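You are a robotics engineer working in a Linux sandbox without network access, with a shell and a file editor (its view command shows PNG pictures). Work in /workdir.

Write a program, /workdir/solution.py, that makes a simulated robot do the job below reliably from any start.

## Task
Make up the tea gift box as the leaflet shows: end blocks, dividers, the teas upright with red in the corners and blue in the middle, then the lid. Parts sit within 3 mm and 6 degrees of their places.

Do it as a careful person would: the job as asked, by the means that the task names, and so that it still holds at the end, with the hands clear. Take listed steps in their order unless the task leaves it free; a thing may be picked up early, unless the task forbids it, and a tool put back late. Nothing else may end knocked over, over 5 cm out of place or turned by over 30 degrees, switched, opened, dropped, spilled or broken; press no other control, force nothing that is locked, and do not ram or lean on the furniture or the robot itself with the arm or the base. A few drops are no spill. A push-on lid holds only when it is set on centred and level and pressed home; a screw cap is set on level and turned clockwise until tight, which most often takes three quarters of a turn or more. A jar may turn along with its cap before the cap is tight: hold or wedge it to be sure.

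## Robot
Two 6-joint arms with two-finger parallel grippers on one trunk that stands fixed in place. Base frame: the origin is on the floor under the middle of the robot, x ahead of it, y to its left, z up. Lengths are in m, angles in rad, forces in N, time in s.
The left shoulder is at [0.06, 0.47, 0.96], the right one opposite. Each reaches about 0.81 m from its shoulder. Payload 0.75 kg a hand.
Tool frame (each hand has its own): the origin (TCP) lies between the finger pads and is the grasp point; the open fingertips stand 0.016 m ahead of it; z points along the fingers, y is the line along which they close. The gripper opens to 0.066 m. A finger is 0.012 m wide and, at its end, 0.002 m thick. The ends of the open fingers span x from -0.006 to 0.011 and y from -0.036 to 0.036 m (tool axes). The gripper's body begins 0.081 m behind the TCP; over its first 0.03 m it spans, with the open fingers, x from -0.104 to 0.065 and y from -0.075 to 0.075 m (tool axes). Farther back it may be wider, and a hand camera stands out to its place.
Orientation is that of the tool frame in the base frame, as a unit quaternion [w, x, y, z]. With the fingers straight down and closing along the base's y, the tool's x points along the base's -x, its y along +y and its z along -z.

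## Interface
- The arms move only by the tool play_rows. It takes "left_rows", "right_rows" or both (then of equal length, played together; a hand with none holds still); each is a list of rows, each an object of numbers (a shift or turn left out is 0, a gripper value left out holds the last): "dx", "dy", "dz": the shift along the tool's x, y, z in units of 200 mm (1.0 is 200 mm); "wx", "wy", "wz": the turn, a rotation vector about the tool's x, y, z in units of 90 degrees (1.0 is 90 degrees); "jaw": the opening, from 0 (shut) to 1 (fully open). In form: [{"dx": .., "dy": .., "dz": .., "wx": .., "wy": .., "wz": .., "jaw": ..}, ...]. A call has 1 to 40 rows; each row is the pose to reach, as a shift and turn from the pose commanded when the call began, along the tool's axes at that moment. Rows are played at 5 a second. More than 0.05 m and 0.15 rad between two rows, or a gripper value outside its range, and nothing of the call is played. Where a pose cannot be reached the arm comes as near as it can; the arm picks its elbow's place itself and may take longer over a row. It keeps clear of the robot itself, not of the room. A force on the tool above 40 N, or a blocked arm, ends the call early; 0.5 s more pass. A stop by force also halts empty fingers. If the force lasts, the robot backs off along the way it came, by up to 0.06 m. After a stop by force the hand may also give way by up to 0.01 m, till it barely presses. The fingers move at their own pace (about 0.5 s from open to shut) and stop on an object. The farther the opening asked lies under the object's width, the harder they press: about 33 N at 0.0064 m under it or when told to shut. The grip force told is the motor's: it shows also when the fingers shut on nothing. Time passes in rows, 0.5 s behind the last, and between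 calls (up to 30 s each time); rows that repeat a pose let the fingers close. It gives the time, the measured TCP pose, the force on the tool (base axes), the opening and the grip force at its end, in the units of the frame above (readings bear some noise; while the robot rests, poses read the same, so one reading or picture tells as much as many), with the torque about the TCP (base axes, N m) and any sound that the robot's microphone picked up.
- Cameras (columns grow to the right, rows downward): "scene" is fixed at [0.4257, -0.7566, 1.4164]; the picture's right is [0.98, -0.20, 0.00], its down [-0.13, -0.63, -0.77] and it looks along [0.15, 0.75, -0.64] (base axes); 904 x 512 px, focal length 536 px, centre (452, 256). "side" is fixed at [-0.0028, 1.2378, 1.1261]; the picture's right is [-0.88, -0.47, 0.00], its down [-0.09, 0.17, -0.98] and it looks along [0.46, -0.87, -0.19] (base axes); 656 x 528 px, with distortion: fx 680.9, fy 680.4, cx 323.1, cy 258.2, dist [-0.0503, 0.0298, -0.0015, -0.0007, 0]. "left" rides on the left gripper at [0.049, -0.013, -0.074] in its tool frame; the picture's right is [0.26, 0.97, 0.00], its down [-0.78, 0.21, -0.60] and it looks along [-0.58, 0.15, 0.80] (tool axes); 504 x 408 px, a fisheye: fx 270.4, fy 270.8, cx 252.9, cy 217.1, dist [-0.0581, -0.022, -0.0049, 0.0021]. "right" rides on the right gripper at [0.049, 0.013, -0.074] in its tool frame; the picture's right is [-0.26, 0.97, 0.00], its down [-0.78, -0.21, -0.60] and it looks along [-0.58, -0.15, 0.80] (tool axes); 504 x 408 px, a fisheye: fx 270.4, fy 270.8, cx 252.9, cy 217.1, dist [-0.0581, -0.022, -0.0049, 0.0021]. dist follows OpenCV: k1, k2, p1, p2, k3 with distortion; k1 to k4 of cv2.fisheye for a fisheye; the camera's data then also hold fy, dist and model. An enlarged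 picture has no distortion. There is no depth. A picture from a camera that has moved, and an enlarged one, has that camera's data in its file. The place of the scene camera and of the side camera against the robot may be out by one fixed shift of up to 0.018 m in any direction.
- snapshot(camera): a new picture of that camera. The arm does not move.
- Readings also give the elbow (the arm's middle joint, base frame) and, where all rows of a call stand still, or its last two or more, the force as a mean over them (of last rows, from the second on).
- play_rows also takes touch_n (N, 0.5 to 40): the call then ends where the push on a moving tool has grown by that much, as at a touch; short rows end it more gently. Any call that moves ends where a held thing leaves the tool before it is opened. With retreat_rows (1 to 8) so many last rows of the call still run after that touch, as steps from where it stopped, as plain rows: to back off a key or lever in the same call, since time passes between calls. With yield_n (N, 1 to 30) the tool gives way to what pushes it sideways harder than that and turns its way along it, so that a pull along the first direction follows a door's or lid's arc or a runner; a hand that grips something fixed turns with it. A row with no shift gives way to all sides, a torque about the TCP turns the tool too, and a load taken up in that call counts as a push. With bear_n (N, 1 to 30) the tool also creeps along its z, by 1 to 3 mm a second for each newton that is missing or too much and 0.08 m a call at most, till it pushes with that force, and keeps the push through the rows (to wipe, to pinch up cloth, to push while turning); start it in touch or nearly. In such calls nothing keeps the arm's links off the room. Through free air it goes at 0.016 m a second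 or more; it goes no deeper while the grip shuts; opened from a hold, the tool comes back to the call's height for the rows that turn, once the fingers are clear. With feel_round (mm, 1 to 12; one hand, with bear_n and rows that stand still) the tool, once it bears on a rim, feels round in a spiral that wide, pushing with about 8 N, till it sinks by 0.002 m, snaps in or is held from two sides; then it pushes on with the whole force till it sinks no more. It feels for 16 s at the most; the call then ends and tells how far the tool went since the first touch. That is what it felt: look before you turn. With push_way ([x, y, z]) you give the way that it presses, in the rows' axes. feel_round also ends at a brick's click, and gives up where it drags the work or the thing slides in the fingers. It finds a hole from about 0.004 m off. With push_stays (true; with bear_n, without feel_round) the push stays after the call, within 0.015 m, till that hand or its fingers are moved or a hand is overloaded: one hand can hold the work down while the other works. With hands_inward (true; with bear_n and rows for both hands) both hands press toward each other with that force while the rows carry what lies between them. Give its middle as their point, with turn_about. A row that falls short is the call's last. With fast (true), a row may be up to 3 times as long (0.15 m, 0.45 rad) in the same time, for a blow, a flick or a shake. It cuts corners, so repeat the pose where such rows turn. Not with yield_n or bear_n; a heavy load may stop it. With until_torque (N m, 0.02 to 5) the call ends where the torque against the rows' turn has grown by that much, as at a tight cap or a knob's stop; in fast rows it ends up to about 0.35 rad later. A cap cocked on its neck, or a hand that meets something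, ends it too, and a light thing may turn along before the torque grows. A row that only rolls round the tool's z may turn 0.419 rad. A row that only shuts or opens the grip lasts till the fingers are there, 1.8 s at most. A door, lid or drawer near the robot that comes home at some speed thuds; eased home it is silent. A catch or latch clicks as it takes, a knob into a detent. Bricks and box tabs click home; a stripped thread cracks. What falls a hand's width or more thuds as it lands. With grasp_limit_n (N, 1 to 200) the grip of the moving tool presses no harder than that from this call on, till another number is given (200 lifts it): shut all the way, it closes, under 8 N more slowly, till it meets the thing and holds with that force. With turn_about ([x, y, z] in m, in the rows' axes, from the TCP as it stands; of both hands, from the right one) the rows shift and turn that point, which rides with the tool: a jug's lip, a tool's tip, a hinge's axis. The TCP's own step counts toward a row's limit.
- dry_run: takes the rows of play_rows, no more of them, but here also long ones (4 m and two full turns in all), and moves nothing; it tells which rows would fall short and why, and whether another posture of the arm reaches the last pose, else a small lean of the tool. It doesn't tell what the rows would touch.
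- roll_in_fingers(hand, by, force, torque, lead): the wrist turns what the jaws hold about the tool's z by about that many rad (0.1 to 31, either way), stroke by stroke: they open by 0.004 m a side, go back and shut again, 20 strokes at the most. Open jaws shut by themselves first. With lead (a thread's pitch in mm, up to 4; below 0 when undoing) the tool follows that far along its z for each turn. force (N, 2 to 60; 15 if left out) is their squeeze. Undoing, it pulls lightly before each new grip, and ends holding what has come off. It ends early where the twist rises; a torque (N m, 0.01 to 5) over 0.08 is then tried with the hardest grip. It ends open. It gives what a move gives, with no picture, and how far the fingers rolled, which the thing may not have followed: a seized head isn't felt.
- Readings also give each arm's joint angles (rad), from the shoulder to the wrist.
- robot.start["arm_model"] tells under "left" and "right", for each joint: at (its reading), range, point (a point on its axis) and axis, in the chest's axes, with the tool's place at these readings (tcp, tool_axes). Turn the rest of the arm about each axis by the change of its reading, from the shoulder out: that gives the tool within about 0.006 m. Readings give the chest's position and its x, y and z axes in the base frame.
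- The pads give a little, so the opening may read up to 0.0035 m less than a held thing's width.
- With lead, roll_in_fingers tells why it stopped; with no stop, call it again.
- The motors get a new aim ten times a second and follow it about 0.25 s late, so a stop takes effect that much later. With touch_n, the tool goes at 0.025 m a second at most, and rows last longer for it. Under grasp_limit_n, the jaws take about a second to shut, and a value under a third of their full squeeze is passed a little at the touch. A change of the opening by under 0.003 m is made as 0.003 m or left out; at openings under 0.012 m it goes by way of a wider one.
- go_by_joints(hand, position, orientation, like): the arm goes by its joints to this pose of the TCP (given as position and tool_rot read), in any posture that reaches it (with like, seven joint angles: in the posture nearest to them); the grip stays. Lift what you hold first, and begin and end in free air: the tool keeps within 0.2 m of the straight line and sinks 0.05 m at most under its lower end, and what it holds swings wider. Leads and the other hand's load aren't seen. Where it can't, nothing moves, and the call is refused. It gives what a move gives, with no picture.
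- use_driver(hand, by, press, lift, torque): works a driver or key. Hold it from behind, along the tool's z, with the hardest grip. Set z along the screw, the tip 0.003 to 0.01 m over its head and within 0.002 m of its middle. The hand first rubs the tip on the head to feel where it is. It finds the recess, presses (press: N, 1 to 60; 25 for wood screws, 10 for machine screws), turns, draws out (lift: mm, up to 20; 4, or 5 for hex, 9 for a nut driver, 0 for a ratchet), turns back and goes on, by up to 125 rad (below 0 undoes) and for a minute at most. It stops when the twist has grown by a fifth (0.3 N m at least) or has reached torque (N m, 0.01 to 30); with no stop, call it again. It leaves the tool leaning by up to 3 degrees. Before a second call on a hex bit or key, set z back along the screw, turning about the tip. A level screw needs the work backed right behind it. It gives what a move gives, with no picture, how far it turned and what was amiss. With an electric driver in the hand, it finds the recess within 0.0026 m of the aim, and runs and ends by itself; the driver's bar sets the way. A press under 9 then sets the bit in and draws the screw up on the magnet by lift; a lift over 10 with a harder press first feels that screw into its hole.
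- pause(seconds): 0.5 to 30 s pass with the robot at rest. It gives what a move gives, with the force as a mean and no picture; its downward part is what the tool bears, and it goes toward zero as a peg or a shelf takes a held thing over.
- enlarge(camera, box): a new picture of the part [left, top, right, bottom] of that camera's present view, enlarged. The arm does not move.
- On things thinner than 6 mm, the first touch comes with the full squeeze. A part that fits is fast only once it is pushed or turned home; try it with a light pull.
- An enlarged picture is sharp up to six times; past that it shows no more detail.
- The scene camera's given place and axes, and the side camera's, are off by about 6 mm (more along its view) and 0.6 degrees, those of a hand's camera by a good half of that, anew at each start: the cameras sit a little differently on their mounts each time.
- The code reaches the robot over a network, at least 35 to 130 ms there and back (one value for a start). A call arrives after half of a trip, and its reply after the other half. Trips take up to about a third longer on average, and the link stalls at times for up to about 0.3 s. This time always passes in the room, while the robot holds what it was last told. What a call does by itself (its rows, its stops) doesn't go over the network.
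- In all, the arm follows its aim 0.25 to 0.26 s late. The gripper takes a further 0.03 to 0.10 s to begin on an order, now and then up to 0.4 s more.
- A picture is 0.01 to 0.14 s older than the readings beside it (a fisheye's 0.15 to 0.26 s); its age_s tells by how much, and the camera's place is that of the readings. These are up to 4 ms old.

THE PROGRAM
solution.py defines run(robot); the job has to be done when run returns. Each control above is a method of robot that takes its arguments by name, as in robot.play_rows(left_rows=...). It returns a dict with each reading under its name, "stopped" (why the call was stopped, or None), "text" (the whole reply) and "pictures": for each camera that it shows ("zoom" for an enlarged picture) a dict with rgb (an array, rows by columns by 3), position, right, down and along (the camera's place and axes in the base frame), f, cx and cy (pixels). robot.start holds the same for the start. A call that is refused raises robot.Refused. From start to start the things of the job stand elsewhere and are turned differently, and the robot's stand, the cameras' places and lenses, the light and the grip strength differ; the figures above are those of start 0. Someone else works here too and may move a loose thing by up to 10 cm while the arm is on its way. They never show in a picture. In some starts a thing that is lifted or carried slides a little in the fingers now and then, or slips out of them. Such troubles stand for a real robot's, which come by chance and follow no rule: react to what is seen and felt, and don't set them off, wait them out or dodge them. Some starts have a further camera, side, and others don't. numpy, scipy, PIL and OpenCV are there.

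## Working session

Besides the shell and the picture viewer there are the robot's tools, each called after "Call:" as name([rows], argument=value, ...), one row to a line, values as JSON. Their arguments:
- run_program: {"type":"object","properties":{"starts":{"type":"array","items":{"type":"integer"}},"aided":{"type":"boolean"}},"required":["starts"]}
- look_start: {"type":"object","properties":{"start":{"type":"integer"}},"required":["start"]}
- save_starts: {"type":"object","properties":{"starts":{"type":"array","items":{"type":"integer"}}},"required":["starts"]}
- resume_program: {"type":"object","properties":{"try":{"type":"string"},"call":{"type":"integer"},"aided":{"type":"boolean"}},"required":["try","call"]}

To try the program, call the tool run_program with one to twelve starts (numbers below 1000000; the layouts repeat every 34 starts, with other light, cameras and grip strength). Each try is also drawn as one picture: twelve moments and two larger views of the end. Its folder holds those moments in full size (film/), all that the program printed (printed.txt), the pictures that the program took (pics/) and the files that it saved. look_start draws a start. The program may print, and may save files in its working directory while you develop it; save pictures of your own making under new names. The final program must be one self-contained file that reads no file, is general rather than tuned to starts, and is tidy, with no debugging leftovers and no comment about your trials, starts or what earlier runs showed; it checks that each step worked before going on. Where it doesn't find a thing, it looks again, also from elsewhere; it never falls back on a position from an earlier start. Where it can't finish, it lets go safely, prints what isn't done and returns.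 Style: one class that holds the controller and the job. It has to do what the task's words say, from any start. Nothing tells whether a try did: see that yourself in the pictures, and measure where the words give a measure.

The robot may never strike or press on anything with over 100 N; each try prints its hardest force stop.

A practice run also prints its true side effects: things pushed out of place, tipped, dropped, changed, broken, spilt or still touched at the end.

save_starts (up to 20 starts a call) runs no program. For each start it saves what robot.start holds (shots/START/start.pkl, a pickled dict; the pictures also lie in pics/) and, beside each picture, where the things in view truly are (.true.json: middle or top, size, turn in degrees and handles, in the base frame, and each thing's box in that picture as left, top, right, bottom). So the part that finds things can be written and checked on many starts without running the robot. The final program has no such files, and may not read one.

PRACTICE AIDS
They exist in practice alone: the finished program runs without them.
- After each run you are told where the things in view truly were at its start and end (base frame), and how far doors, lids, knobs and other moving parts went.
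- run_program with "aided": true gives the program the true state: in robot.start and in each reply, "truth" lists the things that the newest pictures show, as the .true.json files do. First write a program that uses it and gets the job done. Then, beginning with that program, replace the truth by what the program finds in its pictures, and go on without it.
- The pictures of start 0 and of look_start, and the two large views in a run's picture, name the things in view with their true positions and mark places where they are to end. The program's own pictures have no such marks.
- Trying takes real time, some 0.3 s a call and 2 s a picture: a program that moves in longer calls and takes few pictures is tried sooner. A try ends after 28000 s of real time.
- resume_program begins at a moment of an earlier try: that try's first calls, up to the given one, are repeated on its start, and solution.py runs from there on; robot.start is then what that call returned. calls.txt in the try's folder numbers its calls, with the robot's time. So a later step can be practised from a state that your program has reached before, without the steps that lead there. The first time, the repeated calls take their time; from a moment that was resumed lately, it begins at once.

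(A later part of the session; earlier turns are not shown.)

```bash
cd /workdir; cat src/50_move* src/55_plan*
```

```text
    # ------------------------------------------------------------ moving the arms

    def joints_for(self, arm, tools):
        """The joint readings at which the hand truly has these poses."""
        return arm_joints(inv(self.where(arm.base)) @ tools @ inv(arm.wrist.pose @ arm.hand.pose)) - arm.offsets

    def strain(self, arm, tools, weight=1.0):
        """What it costs the arm to hold the hand at these poses: it is least exact when stretched."""
        q = self.joints_for(arm, tools)
        awkward = (np.maximum(1.4 - q[..., 2], 0) / 0.5) ** 2 + (q[..., 3] / 0.9) ** 2 + (q[..., 5] / 2.7) ** 4
        return weight * awkward + UNREACHABLE * ((q < JOINT_LOW) | (q > JOINT_HIGH)).any(-1)

    def take_reply(self, reply):
        self.reply = reply
        for arm in self.arms:
            self.set_joints(arm, self.read_pose(arm))
            arm.opening = reply[arm.name + '_opening']

    def send(self, arm, aims, opening, **options):
        """Plays rows that lead through these commanded poses; False if the call was stopped."""
        poses = [arm.command]
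        for aim in aims:
            last, (distance, angle) = poses[-1], gap(poses[-1], aim)
            count = int(max(distance / 0.046, angle / 0.14)) + 1
            poses += [between(last, aim, (k + 1) / count) for k in range(count)]
        jaw = {} if opening is None else {'jaw': min(max(opening / JAW_SPAN, 0.0), 1.0)}
        for first in range(1, len(poses), 40):
            steps = [untwist(inv(arm.command) @ T) / np.repeat([0.2, math.pi / 2], 3) for T in poses[first:first + 40]]
            rows = [dict(zip(('dx', 'dy', 'dz', 'wx', 'wy', 'wz'), step.tolist()), **jaw) for step in steps]
            self.take_reply(self.robot.play_rows(**{arm.name + '_rows': rows}, **options))
            arm.command = poses[first + len(rows) - 1]
            if self.reply['stopped']:
                return False
        return True

    def send_joints(self, arm, aim):
        """Commands joint angles outright, which lands more exactly than rows; False if it was stopped."""
        arm.command = arm_pose(aim)[0]
        T = arm.shoulder @ arm.command
        x, y, z, w = Rotation.from_matrix(T[:3, :3]).as_quat().tolist()
        self.take_reply(self.robot.go_by_joints(hand=arm.name, position=T[:3, 3].tolist(), orientation=[w, x, y, z]))
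        return not self.reply['stopped']

    def anchor(self, arm):
        """Where the commanded pose is not known, as after a stop, the arm is told to stay where it is."""
        self.send_joints(arm, np.maximum(arm.q - (usual_lag(arm.q) + arm.lag).mean(0), JOINT_LOW - JOINT_SLACK))

    def play(self, arm, path, learn=0.35, opening=None, **options):
        """Moves through joint readings. Each joint is aimed past by what it lags on its way up or down.

        The lags are learnt from moves through free air. Only a move that is given touch_n may be stopped.
        """
        if ((path < JOINT_LOW - JOINT_SLACK) | (path > JOINT_HIGH + JOINT_SLACK)).any():
            raise Setback(f'a pose is beyond the {arm.name} arm')
        stuck, aims = arm.q, []
        for q in path:
            moves = np.abs(q - stuck) > 2.5e-3
            arm.rising, stuck = np.where(moves, q > stuck, arm.rising), np.where(moves, q, stuck)
            aims.append(q - np.where(arm.rising, *(usual_lag(q) + arm.lag)))
        if len(aims) == 1 and opening is None and not options:
            arrived = self.send_joints(arm, aims[0])
        else:
            arrived = self.send(arm, [arm_pose(q)[0] for q in aims], opening, **options)
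        if arrived:
            miss = np.clip(arm.q - path[-1], -0.012, 0.012) * np.where([arm.rising, ~arm.rising], 1, 0.2)
            arm.lag = np.clip(arm.lag + learn * miss, -0.014, 0.014)
        else:
            self.anchor(arm)
            if not options:
                raise Setback(f'the {arm.name} arm was stopped')

    def glide(self, arm, goal, step=25 * MM, learn=0.35, **options):
        """Goes straight to a tool pose."""
        start = self.where(arm.hand)
        distance, angle = gap(start, goal)
        count = int(max(distance / step, angle / 0.12)) + 1
        poses = np.array([between(start, goal, (k + 1) / count) for k in range(count)])
        self.play(arm, self.joints_for(arm, poses), learn, **options)

    def home_in(self, arm, goal, points, axes, tolerance, tries=5):
        """Comes down to a tool pose, again and again, until these points of the tool are within tolerance.

        Joints that always come the same way lag the same, so each try makes up for the last one's miss.
        """
        end = self.joints_for(arm, goal)
        run = self.joints_for(arm, lifted(goal, 9 * MM)) - end
        run = np.copysign(np.maximum(np.abs(run), 8e-3), run)
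        for count in range(tries):
            off = (apply(self.where(arm.hand), points) - apply(goal, points)) @ axes
            if (np.abs(off) < tolerance * (1 + 0.12 * count)).all():
                return
            if count or off[:, 2].min() < 6 * MM:
                self.play(arm, (end + run)[None])
            self.play(arm, end[None], learn=0.6)

    def outer_points(self, arm):
        """Points around the hand and its load, in the tool's frame."""
        loads = [apply(thing.pose, corners_of(thing.form)) for thing in self.things if thing.parent is arm.hand]
        return np.vstack([hand_points(arm.opening)] + loads)

    def headroom(self, arm, points, q):
        """By how much these points of the hand pass over the parts, the robot's stand and the leaflet."""
        points = apply(self.where(arm.base) @ arm_pose(q + arm.offsets)[0] @ arm.wrist.pose, points)
        room = points[:, 2] - CLEAR - 45 * MM * (points[:, 0] < STAND_FRONT)
        if not self.leaflet.lost:
            room = np.minimum(room, distance_to(self.leaflet.form, self.leaflet.pose, points) - 28 * MM)
        return room.min()

    def rise(self, arm):
        """Lifts the hand straight up until all of it and of its load is over the parts."""
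        tool = self.where(arm.hand)
        lowest = apply(tool, self.outer_points(arm))[:, 2].min()
        if lowest < CLEAR - 8 * MM:
            self.glide(arm, lifted(tool, CLEAR - lowest))

    def travel(self, arm, goal, opening=None):
        """Goes to a raised tool pose by the joints, lifting the shoulder wherever the way is not clear."""
        self.rise(arm)
        end, points = self.joints_for(arm, goal), self.outer_points(arm)
        least = min(0, *(self.headroom(arm, points, q) for q in (arm.q, end)))
        path = np.linspace(arm.q, end, int(np.abs(end - arm.q).max() / 0.1) + 3)[1:]
        for q in path[:-1]:
            while q[1] > JOINT_LOW[1] and self.headroom(arm, points, q) < least:
                q[1] -= 0.01
        self.play(arm, np.vstack([path, end]), 0.2, opening)
        arm.parked = False

    def park(self, arm):
        if not arm.parked:
            self.travel(arm, shift(0.3, 0.62 * arm.side, 0.27) @ pointing(0.5 * arm.side))
            arm.parked = True

    # ------------------------------------------------------------ planning
    # Costs come in arrays that end in the axes arm, symmetry of the part, grasp.

    def clearance(self, points, without):
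        """The least distance from the known things of each set of points."""
        least = points[..., 2].min(-1)
        for thing in self.things:
            if not thing.lost and thing not in without:
                least = np.minimum(least, distance_to(thing.form, self.where(thing), points).min(-1))
        return least

    def crowding(self, tools, opening, without):
        room = self.clearance(carry_points(tools, hand_points(opening)), without)
        return UNREACHABLE * (room < 2.5 * MM) + (np.maximum(10 * MM - room, 0) / (5 * MM)) ** 2

    def drop_height(self, tools, thing):
        """How far over its place a part has to be let go so that the fingers touch nothing else."""
        heights = np.arange(0, 21, 4) * MM
        points = carry_points(tools, hand_points(GRIPS[thing.kind].width + 6 * MM))
        room = np.array([self.clearance(points + (0, 0, height), [thing]) for height in heights])
        return np.where(room > 1.5 * MM, heights.reshape((-1,) + (1,) * (room.ndim - 1)), 1.0).min(0)

    @staticmethod
    def tools_at(kind, poses, plain=True):
        grasps = GRIPS[kind].tools[GRIPS[kind].plain] if plain else GRIPS[kind].tools
        return (poses[..., None, :, :] @ symmetries(SHAPES[kind]))[..., None, :, :] @ grasps

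    def hold_costs(self, tools, weight=0.6, lift=CLEAR):
        return np.stack([np.maximum(self.strain(arm, tools, weight), self.strain(arm, lifted(tools, lift), weight))
                         for arm in self.arms], -3)

    def pick_costs(self, thing, plain=True):
        grip, tools = GRIPS[thing.kind], self.tools_at(thing.kind, self.where(thing), plain)
        own = grip.cost[grip.plain] if plain else grip.cost
        return self.hold_costs(tools) + self.crowding(tools, grip.opening, [thing]) + own

    def put_costs(self, kind, poses):
        """What it costs to put parts in at these poses; a block goes in at a slant."""
        costs = self.hold_costs(self.tools_at(kind, poses), GRIPS[kind].weight)
        if kind == 'block':
            slanted = [self.hold_costs(self.tools_at(kind, poses @ slant)) for slant in BLOCK_SLANTS]
            costs = np.maximum(costs, np.minimum(*slanted))
        return costs

    def place_costs(self, thing, index):
        seat = self.where(self.box) @ PLACES[index][1]
        drop = self.drop_height(self.tools_at(thing.kind, seat), thing) / (10 * MM if thing.kind in TEAS else 0.5 * MM)
        return self.put_costs(thing.kind, seat) + np.minimum(drop ** 2, UNREACHABLE)

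    def spare(self, kind):
        return [thing for thing in self.of_kind(kind) if not thing.lost and thing not in self.filled]

    def free_poses(self, form, count, margin):
        """Random poses at which a shape stands on the part of the bench that is known to be there."""
        poses = np.array([flat(*self.rng.uniform(*self.bench), self.rng.uniform(-math.pi, math.pi))
                          for _ in range(count)])
        corners = carry_points(poses, corners_of(form))[..., :2]
        return poses[((corners > self.bench[0] + margin) & (corners < self.bench[1] - margin)).all((1, 2))]

    def sweeps(self, sites):
        """The poses through which the box is dragged to each site."""
        start = self.box.pose
        return np.array([[between(start, site, t) for t in np.linspace(0, 1, 11)] for site in sites])

    def in_the_way(self, sweeps):
        """The other things on the bench, and for each whether it is in the way of each sweep."""
        things = [thing for thing in self.on_bench() if thing is not self.box]
        room = np.array([flat_distance(self.box.form, sweeps, apply(thing.pose, footprint(thing.form)))
                         for thing in things])
        return things, (room < np.minimum(room[..., :1] - 2 * MM, 13 * MM)).any(-1)

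    def drag_costs(self, sweeps):
        """The cost of each sweep for each arm and pinch of the box's wall."""
        poses = np.concatenate([sweeps, lifted(sweeps[:, [0, -1]], 55 * MM)], 1)
        costs = self.hold_costs(poses[:, :, None] @ WALL_PINCHES, 0.4, 0.0).max(-2)
        return costs + self.crowding(self.box.pose @ WALL_PINCHES, WALL_OPENING, [self.box]) + WALL_COSTS

    def stages(self, thing, sweep=()):
        """Free spots for a part, and what it costs to bring it there and to pick it up again."""
        spots, grip = self.free_poses(thing.form, 700, 0.0), GRIPS[thing.kind]
        obstacles = [(other.form, other.pose) for other in self.on_bench() if other is not thing]
        for form, T in obstacles + [(self.box.form, T) for T in sweep]:
            spots = spots[flat_distance(thing.form, spots, apply(T, footprint(form))) > 24 * MM]
        picks, puts = self.pick_costs(thing, False), self.hold_costs(self.tools_at(thing.kind, spots, False))
        way = np.linalg.norm(spots[:, :2, 3] - thing.pose[:2, 3], axis=1)[:, None, None]
        return Bag(spots=spots, picks=picks, puts=puts, there=picks.min(-2) + puts.min(-2) + way + EXTRA_MOVE,
                   again=puts.min(-2)[..., grip.plain] + grip.cost[grip.plain])

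    def fetch_costs(self, thing):
        """What it costs to get a part into each plain grasp of each arm, by way of a spot if need be."""
        costs = self.pick_costs(thing).min(-2)
        if thing.parent is None:
            stages = self.stages(thing)
            via = stages.there.min((1, 2), keepdims=True) + stages.again
            costs = np.minimum(costs, via.min(0, initial=UNREACHABLE))
        return np.minimum(costs, costs.min() + 20) if thing.parent is None else costs

    def site_costs(self, sites, places):
        """What it costs to fill these places with the box at each of some sites."""
        total = 0
        for kind in dict.fromkeys(PLACES[index][0] for index in places):
            picks = np.array([self.fetch_costs(thing) for thing in self.spare(kind)])
            poses = sites[:, None] @ np.array([PLACES[index][1] for index in places if PLACES[index][0] == kind])
            puts = self.put_costs(kind, poses).min(-2)
            pairs = (puts[:, :, None] + picks).min((-2, -1))
            if kind in TEAS:
                total = total + (pairs.min(1).sum(1) + pairs.min(2).sum(1)) / 2
            else:
                both = [np.minimum(np.diagonal(order, 0, 1, 2), 3 * EXTRA_MOVE + order.min((1, 2))[:, None]).sum(1)
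                        for order in (pairs, pairs[:, ::-1])]
                total = total + np.minimum(*both)
        return total

    def choose_site(self, places):
        """Where the box is best dragged for these places; None if it does as well where it is."""
        sites = self.free_poses(self.box.form, 2500, 0.0)
        sweeps = self.sweeps(sites[np.abs(sites[:, 1, 3]) < 0.35])
        things, blocked = self.in_the_way(sweeps)
        costs = [UNREACHABLE if thing.kind in ('rack', 'leaflet') else EXTRA_MOVE for thing in things] @ blocked
        sweeps, costs = sweeps[costs < UNREACHABLE], costs[costs < UNREACHABLE]
        costs += [sum(np.multiply(gap(sweep[0], sweep[-1]), (4, 0.4))) for sweep in sweeps]
        costs += self.drag_costs(sweeps).min((1, 2)) + EXTRA_MOVE / 2
        sites, costs = sweeps[costs < UNREACHABLE, -1], costs[costs < UNREACHABLE]
        best = np.argmin(np.r_[0, costs] + self.site_costs(np.concatenate([[self.box.pose], sites]), places))
        return sites[best - 1] if best else None

    def staging(self, thing, onward=0.0, sweep=()):
        """The best way to set a part down elsewhere, given what each arm and grasp cost from there on."""
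        stages, grip, turns = self.stages(thing, sweep), GRIPS[thing.kind], symmetries(thing.form)
        later = np.minimum(stages.again + onward, stages.again + 20 + np.min(onward)).min((1, 2), keepdims=True)
        total = stages.there + later
        for best in np.argsort(total, axis=None)[:80]:
            spot, side, grasp = np.unravel_index(best, total.shape)
            target = stages.spots[spot] @ turns[stages.puts[spot, side, :, grasp].argmin()]
            if self.crowding((target @ grip.tools[grasp])[None], grip.opening, [thing])[0] < 1:
                return Bag(cost=total[spot, side, grasp], thing=thing, arm=self.arms[side], place=None, target=target,
                           turn=turns[stages.picks[side, :, grasp].argmin()], grasp=grip.tools[grasp])
        return Bag(cost=math.inf, thing=thing)

    def transfer(self, thing, index):
        """The best way to bring a part straight to a place in the box."""
        picks, puts = self.pick_costs(thing), self.place_costs(thing, index)
        total, grip, turns = picks.min(1) + puts.min(1), GRIPS[thing.kind], symmetries(thing.form)
        side, grasp = np.unravel_index(total.argmin(), total.shape)
        return Bag(cost=total.min(), thing=thing, arm=self.arms[side], place=index, onward=puts.min(1),
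                   turn=turns[picks[side, :, grasp].argmin()], grasp=grip.tools[grip.plain][grasp],
                   target=PLACES[index][1] @ turns[puts[side, :, grasp].argmin()])

    def next_move(self, places):
        """The best next move toward filling one of the first kind of these places."""
        kind = PLACES[places[0]][0]
        moves = [self.transfer(thing, index) for thing in self.spare(kind) for index in places
                 if PLACES[index][0] == kind]
        best = min(moves, key=lambda move: move.cost)
        if best.cost > 2 * EXTRA_MOVE and best.thing.parent is None:
            onward = np.min([move.onward for move in moves], 0)
            best = min(best, self.staging(best.thing, onward), key=lambda move: move.cost)
        return best
```

```bash
cd /workdir; cat src/60_handle* src/70_job*; cat tail_dev.py
```

```text
    # ------------------------------------------------------------ handling the parts

    def set_jaws(self, arm, opening, **options):
        if not self.send(arm, [arm.command], opening, **options):
            self.anchor(arm)

    def hover(self, arm, tool, opening=None, extra=0.0):
        """Clears the other arm away and travels to a pose straight over this one."""
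        for other in self.arms:
            if other is not arm:
                self.park(other)
        points = self.outer_points(arm) if opening is None else hand_points(opening)
        self.travel(arm, lifted(tool, CLEAR + extra - apply(tool, points)[:, 2].min()), opening)

    def need(self, arm, thing, *others):
        """Looks at a thing that has to be in view; the box may also show by what stands in it."""
        for _ in range(2):
            seen = self.look(arm, thing, *others)
            if thing in seen or sum(other.parent is thing for other in seen) > 2:
                return
        raise Setback(f'the {thing.kind} is not seen where it should be')

    def close_on(self, arm, thing, grasp, opening, width, force):
        """Brings the fingers round a thing by sight and shuts them."""
        planned = self.where(thing)
        self.hover(arm, planned @ grasp, opening)
        self.need(arm, thing, *([thing.parent] if thing.parent else []))
        if np.any(np.array(gap(planned, self.where(thing))) > (25 * MM, 15 * DEG)):
            raise Setback(f'the {thing.kind} has moved')
        self.glide(arm, lifted(self.where(thing) @ grasp, 21 * MM), learn=0.7)
        self.need(arm, thing)
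        goal, tips = self.where(thing) @ grasp, PINCH[None, :3, 3]
        axes = rot_z(math.atan2(goal[1, 1], goal[0, 1]))
        self.home_in(arm, lifted(goal, 20 * MM), tips, axes, np.array([3, 4, 6]) * MM)
        self.home_in(arm, goal, tips, axes, np.array([1.3, 2.5, 2.0]) * MM)
        self.set_jaws(arm, 0.0, grasp_limit_n=force)
        if not width - 5 * MM < arm.opening < width + 3 * MM:
            self.set_jaws(arm, opening)
            raise Setback(f'the fingers did not shut on the {thing.kind}')

    def pick(self, arm, thing, grasp):
        grip = GRIPS[thing.kind]
        self.close_on(arm, thing, grasp, grip.opening, grip.width, grip.force)
        off = untwist(inv(PINCH) @ inv(self.where(arm.hand)) @ self.where(thing) @ grasp @ PINCH)
        kept = (1, 0, 1, 0, 1, len(thing.form.drums))
        sigmas = (1.5, 0.25, 0.25, 0.6, 0.5, 0.35) if grip.width < 5 * MM else (1.2, 1.2, 1.1, 1.2, 1.2, 0.7)
        self.put(thing, arm.hand, PINCH @ twist(off * kept) @ inv(grasp @ PINCH), sigmas)
        self.rise(arm)
        self.need(arm, thing)

    def let_go(self, arm, thing, parent, opening):
        """Opens the fingers and draws them straight up."""
        self.set_jaws(arm, opening)
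        self.attach(thing, parent)
        T = thing.pose
        self.glide(arm, lifted(self.where(arm.hand), 25 * MM))
        return T

    def set_down(self, arm, thing, target):
        self.hover(arm, target @ inv(thing.pose))
        self.look(arm, thing, extra=3)
        self.glide(arm, lifted(target, 12 * MM) @ inv(thing.pose), learn=0.7)
        self.need(arm, thing)
        self.glide(arm, lifted(target, -0.5 * MM) @ inv(thing.pose), step=6 * MM, learn=0)
        T = self.let_go(arm, thing, None, GRIPS[thing.kind].opening)
        self.put(thing, None, flat(T[0, 3], T[1, 3], yaw_of(T)), (4, 4, 0, 0, 0, 4))
        self.look(arm, thing)

    def drag(self, site):
        """Pinches a wall of the box and draws it over the bench."""
        costs = self.drag_costs(self.sweeps([site]))[0]
        side, pinch = np.unravel_index(costs.argmin(), costs.shape)
        arm, box = self.arms[side], self.box
        if costs.min() >= UNREACHABLE:
            raise Setback('the box is out of reach')
        self.close_on(arm, box, WALL_PINCHES[pinch], WALL_OPENING, 3 * MM, 14)
        start, held = box.pose, inv(box.pose) @ self.where(arm.hand)
        distance, angle = gap(start, site)
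        count = int(max(distance / (14 * MM), angle / 0.08)) + 4
        eased = (1 - np.cos(np.linspace(0, math.pi, count + 1)[1:])) / 2
        try:
            tools = np.array([between(start, site, t) @ held for t in eased])
            self.play(arm, self.joints_for(arm, lifted(tools, 1 * MM)), learn=0)
        finally:
            T = self.where(arm.hand) @ inv(held)
            self.put(box, None, flat(T[0, 3], T[1, 3], yaw_of(T)), (6, 6, 0, 0, 0, 5))
            self.set_jaws(arm, WALL_OPENING)
        self.rise(arm)
        self.need(arm, box)

    def seat_of(self, kind, target):
        """Where the parts that are in the box leave room for the next one, in the box's frame."""
        blocks, longs, crosses = ([thing.pose[:2, 3] for thing in self.filled[k:k + 2] if thing] for k in (0, 2, 4))
        if kind in ('long', 'cross'):
            a, b = blocks if kind == 'long' else longs
            return flat(*(a + b) / 2, wrap(math.atan2(a[1] - b[1], a[0] - b[0]), math.pi / 2)) @ target
        if kind in TEAS:
            drift = np.array([np.mean(crosses, 0)[0], np.mean(longs, 0)[1]])
            return shift(*drift * np.where(np.abs(target[:2, 3]) < PITCH / 2, 1, 0.5)) @ target
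        return target

    def over(self, thing, seat, height):
        """The tool pose at which a held part is over a seat in the box, with its foot at this height."""
        return self.where(self.box) @ lifted(seat, height - seat[2, 3]) @ inv(thing.pose)

    def in_box(self, thing):
        return inv(self.where(self.box)) @ self.where(thing)

    def watch(self, arm, thing):
        """Looks at a held part, and at the box and the parts that guide it."""
        guides = {'long': self.filled[:2], 'cross': self.filled[2:4]}.get(thing.kind, [])
        self.need(arm, thing, self.box, *guides)

    def has_reached(self, thing, seat, height, margin):
        """Whether no corner of a held part's foot is more than a margin over where it was to go."""
        feet = corners_of(thing.form)[::2]
        wanted = apply(lifted(seat, height - seat[2, 3]), feet)
        return (apply(self.in_box(thing), feet) - wanted)[:, 2].max() < margin

    def pass_gate(self, arm, thing, target, gate):
        """Lines a held part up by sight just over a gap and feels its way in; False if it is held up."""
        def mouth():
            return self.seat_of(thing.kind, target) @ gate.offset

        self.glide(arm, self.over(thing, mouth(), gate.level + (8 if gate.sway else 12) * MM))
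        self.watch(arm, thing)
        goal = self.over(thing, mouth(), gate.level + 3.5 * MM)
        self.home_in(arm, goal, apply(thing.pose, corners_of(thing.form)[::2]), (goal @ thing.pose)[:3, :3], gate.play)
        t = np.linspace(0, 1, 41)[1:] if gate.sway else np.ones(1)
        heights = gate.level + np.interp(t, (0, 1), (2.5, -5.5)) * MM
        path = self.joints_for(arm, np.array([self.over(thing, mouth(), height) for height in heights]))
        path[:, 5] += gate.sway * np.sin(8 * math.pi * t)
        self.play(arm, path, learn=0)
        self.loosen(thing, 0.3)
        self.watch(arm, thing)
        return self.has_reached(thing, mouth(), heights[-1], 3.2 * MM)

    def sink(self, arm, thing, seat, height):
        """Lowers a part that has found its way in; False if it is held up."""
        start = self.in_box(thing)[2, 3]
        for level in np.linspace(start, height, int(abs(start - height) / (19 * MM)) + 2)[1:]:
            self.glide(arm, self.over(thing, seat, level), step=4 * MM, learn=0)
            self.loosen(thing, 0.2)
            self.watch(arm, thing)
            if not self.has_reached(thing, seat, max(level, seat[2, 3]), 5 * MM):
                return False
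        return True

    def fit_block(self, arm, thing, target):
        """Turns a block that is between the box's sides square to them, and pushes it up to the end wall."""
        self.glide(arm, self.over(thing, self.in_box(thing), 27 * MM), learn=0)
        self.glide(arm, self.over(thing, target @ shift(34 * MM), 25 * MM), learn=0)
        self.watch(arm, thing)
        self.glide(arm, self.over(thing, target @ shift(7 * MM), FLOOR + 6 * MM), step=8 * MM, learn=0.3)
        self.watch(arm, thing)
        self.glide(arm, self.over(thing, target @ shift(-6 * MM), FLOOR + 5 * MM), step=3 * MM, learn=0)
        self.watch(arm, thing)
        return self.has_reached(thing, target, FLOOR, 10 * MM)

    def fit_lid(self, arm, lid, target):
        """Hooks one corner of the lid over the box's, draws the box along by it and lets the rest down.

        The lid hides the box from the camera, so this goes by where the box was last seen from here.
        """
        def held(out, height, tip):
            seat = target @ pose(rot(np.array([-1.2, 1, 0]) * tip * DEG), np.array([out, out, 0]) * MM)
            return self.over(lid, seat, height * MM)

        self.glide(arm, held(0, 72, 0))
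        self.need(arm, lid)
        feet = apply(lid.pose, corners_of(lid.form)[::2])
        for stage in ((0, 64, 0), (2.5, 50, 2.5)):
            self.home_in(arm, held(*stage), feet, (held(*stage) @ lid.pose)[:3, :3], np.array([1.2, 1.2, 2]) * MM)
        stages = [(2.5, 42.5, 2.5), (-4, 42, 2.5), (-6, 35, 0)]
        way = [held(*np.add(a, t * np.subtract(b, a))) for a, b in zip([(2.5, 50, 2.5)] + stages, stages)
               for t in np.linspace(0, 1, 9)[1:]]
        self.play(arm, self.joints_for(arm, np.array(way)), learn=0)
        self.loosen(lid, 0.3)
        self.need(arm, lid)
        slide = target @ shift(-5 * MM, -5 * MM) @ inv(target)
        self.put(self.box, None, self.box.pose @ slide, (2, 2, 0, 0, 0, 1))
        return self.has_reached(lid, target, 35 * MM, 3.5 * MM) and self.sink(arm, lid, target, target[2, 3] - 4 * MM)

    def work_in(self, arm, thing, target):
        """Takes a held part through its gates and down to its place; False if it is held up on the way."""
        kind, rest, slant = thing.kind, target[2, 3], np.eye(4)
        if kind == 'block':
            slant = min(BLOCK_SLANTS, key=lambda slant: self.strain(arm, self.over(thing, target @ slant, 0.06)))
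        self.hover(arm, self.over(thing, target @ slant, 0.0))
        if kind == 'lid':
            return self.fit_lid(arm, thing, target)
        self.need(arm, self.box, thing)
        for gate in GATES[kind]:
            inward = shift(-0.03 * target[0, 3] * (kind in TEAS and gate is GATES[kind][0]))
            if not any(self.pass_gate(arm, thing, inward @ target @ slant, gate) for _ in range(4)):
                return False
        if kind == 'block':
            return self.fit_block(arm, thing, target)
        drop = self.drop_height(self.over(thing, target, rest)[None], thing)[0] if kind in TEAS else 0.0
        return self.sink(arm, thing, target, rest + min(drop, 20 * MM) + 1 * MM)

    def insert(self, arm, thing, index, target):
        """Puts a held part in its place in the box and lets it go."""
        if not any(self.work_in(arm, thing, target) for _ in range(3)):
            raise Setback(f'the {thing.kind} does not go in')
        self.let_go(arm, thing, self.box, GRIPS[thing.kind].width + (7 if thing.kind in TEAS else 13) * MM)
        self.put(thing, self.box, turned_like(target, thing.pose, thing.form.repeats), (1.2, 1.2, 0.6, 0.6, 0.6, 1.2))
        self.filled[index] = thing
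        self.view_box(arm)

    def snug(self, index):
        """Pinches a block and the wall behind it together."""
        block, grip = self.filled[index], GRIPS['block']
        grasps = shift(-2 * MM, 0, -20 * MM) @ grip.tools[grip.plain]
        tools = self.where(block) @ grasps
        costs = self.hold_costs(tools[None])[:, 0] + self.crowding(tools, 38 * MM, [block]) + grip.cost[grip.plain]
        side, best = np.unravel_index((costs + UNREACHABLE * self.busy()[:, None]).argmin(), costs.shape)
        if costs[side, best] < UNREACHABLE:
            arm = self.arms[side]
            self.close_on(arm, block, grasps[best], 38 * MM, 18.5 * MM, 10)
            self.set_jaws(arm, 34 * MM)
            self.put(block, self.box, PLACES[index][1], (0.7, 1.2, 0.4, 0.4, 0.4, 0.5))
            self.loosen(self.box, 1.0)
            self.view_box(arm)

    def busy(self):
        return np.array([any(thing.parent is arm.hand for thing in self.things) for arm in self.arms])

    def view_box(self, arm):
        """Looks into the box from above."""
        tools = np.array([self.aim_at(arm, self.box.pose[:2, 3], 0.13, roll) for roll in (0, 0.8, -0.8, 1.6, -1.6)])
        turns = np.abs(self.joints_for(arm, tools)[:, 5] - arm.q[5])
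        self.travel(arm, tools[np.argmin(self.strain(arm, tools) + turns)], JAW_SPAN)
        return self.look(arm, self.box, *[thing for thing in self.filled if thing], extra=0)

    def rehearse(self, arm, tool):
        """Looks at the box from where the hand will be with the lid, which shows the arm's error just there."""
        parts = [thing for thing in self.filled if thing]
        self.hover(arm, self.where(self.box) @ tool, GRIPS['lid'].opening, 70 * MM)
        self.need(arm, self.box, *parts)
        self.glide(arm, lifted(self.where(self.box) @ tool, 30 * MM))
        self.loosen(self.box, 0.5)
        self.look(arm, self.box, *parts)

    def carry_out(self, move):
        if move.cost >= UNREACHABLE:
            raise Setback(f'no way is found to move the {move.thing.kind}')
        self.turn_frame(move.thing, move.turn)
        if move.thing.kind == 'lid' and move.place is not None:
            self.rehearse(move.arm, move.target @ move.grasp)
        self.pick(move.arm, move.thing, move.grasp)
        if move.place is None:
            self.set_down(move.arm, move.thing, move.target)
        else:
            self.insert(move.arm, move.thing, move.place, move.target)

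    # ------------------------------------------------------------ the job

    def open_places(self):
        """The places of the present phase that are still to be filled."""
        empty = [index for index, thing in enumerate(self.filled) if thing is None]
        phase = next(phase for phase in PHASES if PLACES[empty[0]][0] in phase)
        return [index for index in empty if PLACES[index][0] in phase]

    def move_box(self, places):
        """Drags the box to where the arms reach these places well, clearing its way first."""
        for _ in range(3):
            site = self.choose_site(places)
            if site is None:
                return
            sweep = self.sweeps([site])
            for thing, blocked in zip(*self.in_the_way(sweep)):
                if blocked[0]:
                    self.carry_out(self.staging(thing, sweep=sweep[0]))
            self.drag(site)

    def take_stock(self):
        """Finds whatever is not known, and learns which way round the blocks and the rack stand."""
        for turn in range(3):
            for arm in self.arms:
                if arm.gains is None or any(thing.lost for thing in self.things):
                    self.survey(arm, SURVEYS[arm.name] + (0.05 * turn * (-1) ** turn, 0.04 * turn * arm.side))
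        for thing in self.things:
            if thing.lost:
                raise Setback(f'a {thing.kind} is not found')
            if not thing.sides_known:
                self.inspect(thing)
        if self.bench is None:
            corners = np.vstack([apply(thing.pose, corners_of(thing.form)) for thing in self.on_bench()])
            self.bench = np.array([corners.min(0), corners.max(0)])[:, :2]
            self.split_rack()

    def step(self):
        self.take_stock()
        places = self.open_places()
        for index, block in enumerate(self.filled[:2]):
            if block and places[0] in (2, 3):
                if apply(inv(PLACES[index][1]) @ block.pose, [(0, -0.068, 0), (0, 0.068, 0)])[:, 0].max() > 1.5 * MM:
                    self.snug(index)
        if not any(thing.kind in TEAS for thing in self.filled if thing):
            self.move_box(places)
        self.carry_out(self.next_move(places))


CFG = json.load(open('/workdir/cfg.json')) if (json := __import__('json')) else None


class Dev(TeaBoxJob):
    def say(s, *a):
        print(f"#{s.robot.n} t={s.reply['time']:.0f}", *a, file=open('log.txt', 'a'))

    def photograph(s, arm):
        r = s.robot.enlarge(camera=arm.name, box=PICTURE)
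        p, s.truth = r['pictures']['zoom'], r.get('truth')
        dump(s, f'look{s.robot.n:04d}', picture=p, arm=arm.name)
        return p

    def check(s, arm, view, thing):
        s.fits = []
        r = super().check(arm, view, thing)
        f = s.fits[-1]
        if f or r is not None:
          s.robot.notes.append(f"{thing.kind[:3]}{ {True: '', False: '!NO', None: '?'}[r]}" + (f"({f.support:.2f},{f.cover:.1f},{f.share:.0f}){'*' * (len(s.fits) - 1)}" if f else ''))
        s.fits = []
        return r

    def fit_thing(s, *a, **k):
        f = super().fit_thing(*a, **k)
        getattr(s, 'fits', []).append(f)
        return f

    def follow(s, arm, *a, **k):
        s.robot.notes = []
        r = super().follow(arm, *a, **k)
        s.say('   look', arm.name[0], ' '.join(s.robot.notes), s.held_text(arm))
        return r

    def held_text(s, arm):
        for t in s.things:
            if t.parent is arm.hand:
                seat = getattr(s, 'seat', None)
                base = s.where(s.box) @ s.seat_of(t.kind, seat) if seat is not None else np.eye(4)
                return f'| in hand {untwist(inv(s.grasp @ PINCH) @ inv(t.pose) @ PINCH) / U6}' + (f' seat {untwist(inv(base) @ s.where(t)) / U6}' if seat is not None else '')
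        return ''

    def play(s, arm, path, learn=0.35, opening=None, **k):
        free = learn
        q0, lag = arm.q.copy(), arm.lag.copy()
        try:
            super().play(arm, path, learn, opening, **k)
        finally:
            s.robot.moves.append(dict(n=s.robot.n, arm=arm.name, q0=q0, path=path, q=arm.q.copy(), cmd=arm_joints(arm.command), lag=lag, free=free))
            off = arm_pose(arm.q)[0] @ PINCH
            off = (off[:3, 3] - (arm_pose(path[-1])[0] @ PINCH)[:3, 3]) / MM
            s.say('   move', arm.name[0], len(path), f'L{learn}', 'miss', off, 'F', s.reply[arm.name + '_ft_force'], s.reply.get('sound') or '')

    def set_jaws(s, arm, opening, **k):
        super().set_jaws(arm, opening, **k)
        s.say('   jaws', arm.name[0], f'{opening * 1e3:.0f} -> {arm.opening * 1e3:.1f}', s.reply[arm.name + '_grip_force'])

    def carry_out(s, m):
        if m.cost < 1e3:
            s.say('MOVE', m.thing.kind, m.arm.name, 'place', m.place, f'cost {m.cost:.1f} tilt {math.acos(-m.grasp[2, 2]) / DEG:.0f}', s.where(m.thing)[:2, 3])
            s.grasp, s.seat = m.grasp, m.target if m.place is not None else None
        super().carry_out(m)
        s.say('DONE', m.thing.kind, untwist(inv(m.target) @ m.thing.pose) / U6)

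    def view_box(s, arm):
        r = super().view_box(arm)
        s.say('VIEW', ' | '.join(f'{t.kind[:3]} {np.round(untwist(inv(turned_like(PLACES[i][1], t.pose, t.form.repeats)) @ t.pose) / U6, 1)}' for i, t in enumerate(s.filled) if t))
        if s.truth:
            tr = s.truth['things'] if isinstance(s.truth, dict) else s.truth
            box = [t for t in tr if t['name'] == 'tea gift box']
            if box:
                B = flat(*box[0]['centre'][:2], box[0]['yaw'] * DEG, .74)
                B = turned_like(B, s.box.pose, 2)
                out = []
                for t in tr:
                    p = apply(inv(B), t['centre']) / MM
                    if np.abs(p[:2]).max() < 90 and t is not box[0]:
                        out.append(f"{t['name'][:6]} {np.round(p, 1)} y{wrap(t['yaw'] - yaw_of(B) / DEG, 90):.0f} t{t['tilt']}")
                s.say('TRUE', ' | '.join(out))
        return r

    def pass_gate(s, arm, thing, target, gate):
        n = s.robot.n
        r = super().pass_gate(arm, thing, target, gate)
        s.say('GATE', thing.kind, f'{gate.level * 1e3:.0f}', 'ok' if r else 'BLOCKED', f'calls {s.robot.n - n}')
        return r

    def sink(s, arm, thing, seat, height):
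        r = super().sink(arm, thing, seat, height)
        s.say('SINK', thing.kind, f'{height * 1e3:.0f}', 'ok' if r else 'BLOCKED')
        return r

    def fit_lid(s, *a):
        r = super().fit_lid(*a)
        s.say('GATE lid', 'ok' if r else 'BLOCKED')
        return r

    def snug(s, index):
        s.say('SNUG', index)
        super().snug(index)

    def drag(s, site):
        s.say('DRAG', s.box.pose[:2, 3], yaw_of(s.box.pose) / DEG, '->', site[:2, 3], yaw_of(site) / DEG)
        super().drag(site)
        s.say('DRAGGED', untwist(inv(site) @ s.box.pose) / U6)

    def side_evidence(s, arm, view, thing):
        e = super().side_evidence(arm, view, thing)
        s.say('SIDE', thing.kind, thing.pose[:2, 3], f'{yaw_of(thing.pose) / DEG:.0f} evidence {e:.1f}')
        return e

    def step(s):
        dump(s, f'step{s.robot.n:04d}')
        s.say('STEP', sum(t is not None for t in s.filled))
        super().step()


def run(robot):
    spy = Spy(robot)
    spy.moves, spy.notes = [], []
    if CFG.get('resume'):
        d = pickle.load(open('/workdir/runs/' + CFG['resume'], 'rb'))
        job = Dev.__new__(Dev)
        vars(job).update(d['state'])
        job.robot, spy.n = spy, d['n']
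        job.robot.start = robot.start
        for t in job.things:
            t.form = FULL_RACK if t.kind == 'rack' and len(t.form.solids) > 1 else SHAPES[t.kind]
    else:
        job = Dev(spy)
    try:
        troubles = 0
        while sum(t is not None for t in job.filled) < CFG['upto']:
            try:
                job.step()
            except Setback as e:
                job.say('SETBACK', e)
                troubles += 1
                if troubles > CFG.get('troubles', 0) or any(t.parent is a.hand for t in job.things for a in job.arms):
                    break
    except Exception:
        traceback.print_exc(file=__import__('sys').stdout)
    finally:
        dump(job, 'end')
        pickle.dump(dict(log=spy.log, moves=spy.moves), open('log.pkl', 'wb'))
```

```bash
cd /workdir; cat ov.sh lg.sh t_a.py t_g.py ed.py dev.py; ls runs | tail -30; du -sh runs
```

```text
#!/bin/bash
# ov.sh RUNNO : one line per move, only what went wrong in full
for d in $(ls -d runs/$1_start* | sort -t t -k3 -n); do echo "== ${d#runs/} $(tail -1 $d/log.txt | cut -d' ' -f1,2) $(grep -c DONE $d/log.txt) done $(head -c 600 $d/printed.txt | tail -3)"
grep "MOVE\|GATE\|SETB\|SINK\|SNUG\|DRAG \|STOPPED\|NOTE" $d/log.txt | sed -E 's/ +/ /g; s/ t=[0-9]+//; s/ calls [0-9]+//; s/GATE [a-z]+/G/; s/SINK [a-z]+/S/; s/ cost.*tilt ([0-9]+).*/ t\1/; s/DRAG .*/DRAG/; s/MOVE ([a-z]{3})[a-z]* ([lr])[a-z]* place /M \1 \2/; s/BLOCKED/X/' | awk '/ M |DRAG|SNUG/{if(s!="")fl(); s=$0; bad=0; next} {if($NF!="ok")bad=1; $1=""; s=s " |" $0} function fl(){ if(bad){printf "\n  %s\n", s} else {split(s,a," "); printf " %s", (a[2]=="M"? (a[4]~/None/?"stage-":"") a[3] : a[2])} } END{fl(); print ""}' | grep -v '^$' | cut -c1-260
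done
#!/bin/bash
# lg.sh RUN from to [m]: compact log between two call numbers
awk -v a=$2 -v b=$3 '{n=substr($1,2)+0} n>=a && n<=b' runs/$1/log.txt | ( [ "$4" = m ] && cat || grep -v " move " ) | sed -E 's/ t=[0-9]+ +/ /; s/\([0-9.]+,[0-9.]+,[0-9]+\)//g; s/ +/ /g; s/\[ /[/g; s/([0-9]\.[0-9])[0-9]/\1/g; s/in hand/H/; s/seat/S/' | cut -c1-${W:-200}
from dev import *
run=sys.argv[1]; ims=[]; S=float(os.environ.get('S',0.7))
for n in sys.argv[2:]:
    job,d=load(f'runs/{run}/st/look{int(n):04d}.pkl')
    arm=[a for a in job.arms if a.name==d['arm']][0]
    view=job.enter(arm,d['picture']); im=bgr(d['picture'])
    raw=im.copy()
    job.follow(arm,view,[t for t in job.things if t.parent is arm.hand]+[job.box]+[t for t in job.filled if t],3)
    cv2.putText(raw,n,(5,20),0,.7,(0,0,255),2)
    ims.append(cv2.resize(np.vstack([raw,wire(job,arm,view,im)]),None,fx=S,fy=S,interpolation=cv2.INTER_AREA))
cv2.imwrite('v/a.png',np.hstack(ims))
from dev import *
# for each tea gate-40 probe: estimated foot offset in the box frame, and the estimated cell walls
for run in sys.argv[1:]:
    L=open(f'runs/{run}/log.txt').read().split('\n')
    for l in L:
        w=l.split()
        if len(w)>5 and w[2]=='GATE' and w[3] in TEAS and w[4]=='40':
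            n=int(w[0][1:]); job,d=load(f'runs/{run}/st/look{n:04d}.pkl'); arm=[a for a in job.arms if a.name==d['arm']][0]
            t=[t for t in job.things if t.parent is arm.hand][0]; P0=t.pose.copy()
            job.follow(arm,job.enter(arm,d['picture']),[t,job.box],2)
            T=job.in_box(t); p=T[:3,3]/MM; f=job.filled
            xs=sorted([f[0].pose[0,3]/MM-8-1.6*0,f[1].pose[0,3]/MM+8]+[c.pose[0,3]/MM+s*1.6 for c in f[4:6] for s in(-1,1)])
            ys=sorted([69.8,-69.8]+[c.pose[1,3]/MM+s*1.6 for c in f[2:4] for s in(-1,1)])
            i,j=(int(np.round(v/47))+1 for v in p[:2])
            jaw='xy'[int(abs((inv(job.where(job.box))@job.where(arm.hand))[1,1])>.7)]
            print(run[-2:],n,w[3][:3],w[5][:2],(i-1,j-1),'jaw',jaw,'gaps x %.1f %.1f y %.1f %.1f z %.1f'%(p[0]-20.5-xs[2*i],xs[2*i+1]-p[0]-20.5,p[1]-20.5-ys[2*j],ys[2*j+1]-p[1]-20.5,p[2]),'tilt',rotvec(T[:3,:3]@rot_z(-yaw_of(T)))[:2]/DEG,'yaw %.1f'%(wrap(yaw_of(T),math.pi/2)/DEG*(t.kind!='yellow')))
def sub(path,a,b,cnt=1):
    path='/workdir/'+path; s=open(path).read(); assert s.count(a)>=1,(path,a); open(path,'w').write(s.replace(a,b) if cnt==0 else s.replace(a,b,cnt))
def cut(path,a,b,new):
    path='/workdir/'+path; s=open(path).read(); i=s.index(a); j=len(s) if b is None else s.index(b,i+1); open(path,'w').write(s[:i]+new+s[j:])
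import os
os.environ['OMP_NUM_THREADS']='1'; os.environ['OPENBLAS_NUM_THREADS']='1'
import pickle,sys,time,json,glob,copy
_src=''.join(open(f).read() for f in sorted(glob.glob('/workdir/src/*.py')))
open('/workdir/core.py','w').write(_src)
exec(compile(_src,'/workdir/core.py','exec'))
cv2.setNumThreads(1)
from mont import mont
np.set_printoptions(precision=2,suppress=True,linewidth=200)
U6=np.array([MM]*3+[DEG]*3)
def kind_of(i,t):
    n=t['name']
    return {'tea gift box':'box','grooved end block':'block','long divider':'long','cross divider':'cross','tea tube':'yellow'}.get(n) or ('blue' if i==11 else 'red')
def true_things(truth): return [(kind_of(i,t),flat(*t['centre'][:2],(t['yaw']+180*('block' in t['name']))*DEG,t['foot_top_z'][0]-.74)) for i,t in enumerate(truth)]
def draw(im,m,col=None,txt=None):
    for p,b in zip(m.samples.pixel,m.borne): cv2.circle(im,(int(p[0]*16),int(p[1]*16)),13,col or ((255,0,255) if b>.5 else (0,0,255)),-1,cv2.LINE_AA,4)
    if txt: p=m.samples.pixel.mean(0); cv2.putText(im,txt,(int(p[0])-25,int(p[1])),0,.42,(0,0,0),3); cv2.putText(im,txt,(int(p[0])-25,int(p[1])),0,.42,(255,255,0),1)
def load(path):
    d=pickle.load(open(path,'rb')); job=TeaBoxJob.__new__(TeaBoxJob); vars(job).update(d['state']); job.robot=None
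    for t in job.things: t.form=FULL_RACK if t.kind=='rack' and len(t.form.solids)>1 else SHAPES[t.kind]
    return job,d
def bgr(p): return np.ascontiguousarray(p['rgb'][...,::-1])
def wire(job,arm,view,im,col=(0,255,255)):
    back=inv(job.camera(arm))
    for t in job.things:
        if t.lost: continue
        s=visible_edges(view,(t.form,back@job.where(t)),job.scene(arm,[t]))
        for p in s.pixel: cv2.circle(im,(int(p[0]*16),int(p[1]*16)),10,col,-1,cv2.LINE_AA,4)
    return im
012_start1
012_start2
012_start3
013_start4
013_start7
014_start7
015_start7
016_start4
017_start20
017_start30
017_start4
017_start7
018_start20
018_start30
018_start4
018_start7
019_start20
019_start30
019_start4
019_start7
020_start7
021_start7
022_start40
022_start41
022_start42
022_start43
022_start44
022_start45
022_start46
022_start47
3.3G	runs
```

```bash
cd /workdir; ./lg.sh 022_start45 240 275 m | cut -c1-260
```

```text
#240 look r red box lon 
#241 move r 1 L0.6 miss [0.7 0.4 0.9] F [2.2, 3.1, 4.2] 
#242 jaws r 0 -> 40.0 8.9
#243 move r 4 L0.3 miss [0.2 -3.3 -2.6] F [0.2, 0.3, -8.0] 
#244 look r red box lon | H [3.6 0.3 4.0 -0.2 -0.5 -0. ]
#245 move r 19 L0.2 miss [0.7 0.2 -2.0] F [8.1, 14.1, -3.4] 
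#246 look r red box red yel | H [3.6 0.3 3.9 -0.2 -0.5 -0.0]
#247 move r 3 L0.7 miss [1.1 -0.0 -1.8] F [1.3, 2.3, 4.3] 
#248 look r red red red | H [3.6 0.2 3.8 -0.2 -0.5 0. ]
#249 move r 2 L0 miss [0.7 -0.2 1.4] F [1.1, 0.2, 8.0] 
#250 jaws r 62 -> 61.9 0.1
#251 move r 2 L0.3 miss [0.2 0.5 -2.8] F [-0.4, -1.1, -8.7] 
#252 look r red red red 
#252 DONE red [0.5 -0.0 0. 0. 0. -0.0]
#252 DRAG [0.3 0.1] -22.52834335959795 -> [0.3 0.0] -120.3033145704006
#253 move r 1 L0.3 miss [0.2 -0.4 0.1] F [0.9, 0.1, -8.6] 
#254 move r 19 L0.2 miss [-1.8 -1.1 3.0] F [8.7, -6.5, 2.1] 
#255 move l 18 L0.2 miss [-5.4 -2.7 -1.3] F [-9.3, 12.1, 2.1] 
#256 look l box blo* lon 
#257 move l 2 L0.7 miss [-1.3 -3.5 0.0] F [0.8, -2.3, 4.9] 
#258 look l box lon blo* 
#259 move l 1 L0.3 miss [1.3 1.1 -1.4] F [11.7, -15.0, -5.9] 
#260 move l 1 L0.6 miss [0.2 1.5 0.3] F [-0.1, 0.2, 4.7] 
#261 move l 1 L0.6 miss [1.1 1.0 0.2] F [1.1, -2.2, 4.3] 
#262 move l 1 L0.3 miss [-0.6 0.4 -1.3] F [0.8, -1.7, -7.0] 
#263 move l 1 L0.6 miss [2.7 -1.4 1.5] F [-7.0, 8.2, 2.5] 
#264 jaws l 0 -> 2.5 13.6
#265 move l 25 L0 miss [0.4 1.1 -0.8] F [3.7, -7.0, -6.5] 
#266 jaws l 22 -> 21.6 0.1
#267 move l 3 L0.3 miss [0.0 1.4 -1.4] F [0.1, -0.5, -8.2] 
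#268 look l box lon blo** 
#268 DRAGGED [3.4 0.7 0. 0. 0. 1.8]
#268 MOVE yellow right place 6 cost 0.3 tilt 14 [0.4 -0.3 ]
#269 move l 18 L0.2 miss [-0.6 -0.9 0.3] F [9.1, 6.5, 0.6] 
#270 move r 12 L0.2 miss [-0.3 -0.0 1.0] F [-9.8, -4.1, 2.9] 
#271 look r yel red yel 
#272 move r 1 L0.7 miss [1.4 0.0 3.2] F [2.9, 0.9, 5.1] 
#273 look r yel red 
#274 move r 1 L0.6 miss [-0.2 0.2 0.8] F [2.5, 0.4, 4.5] 
#275 jaws r 0 -> 39.6 8.7
```

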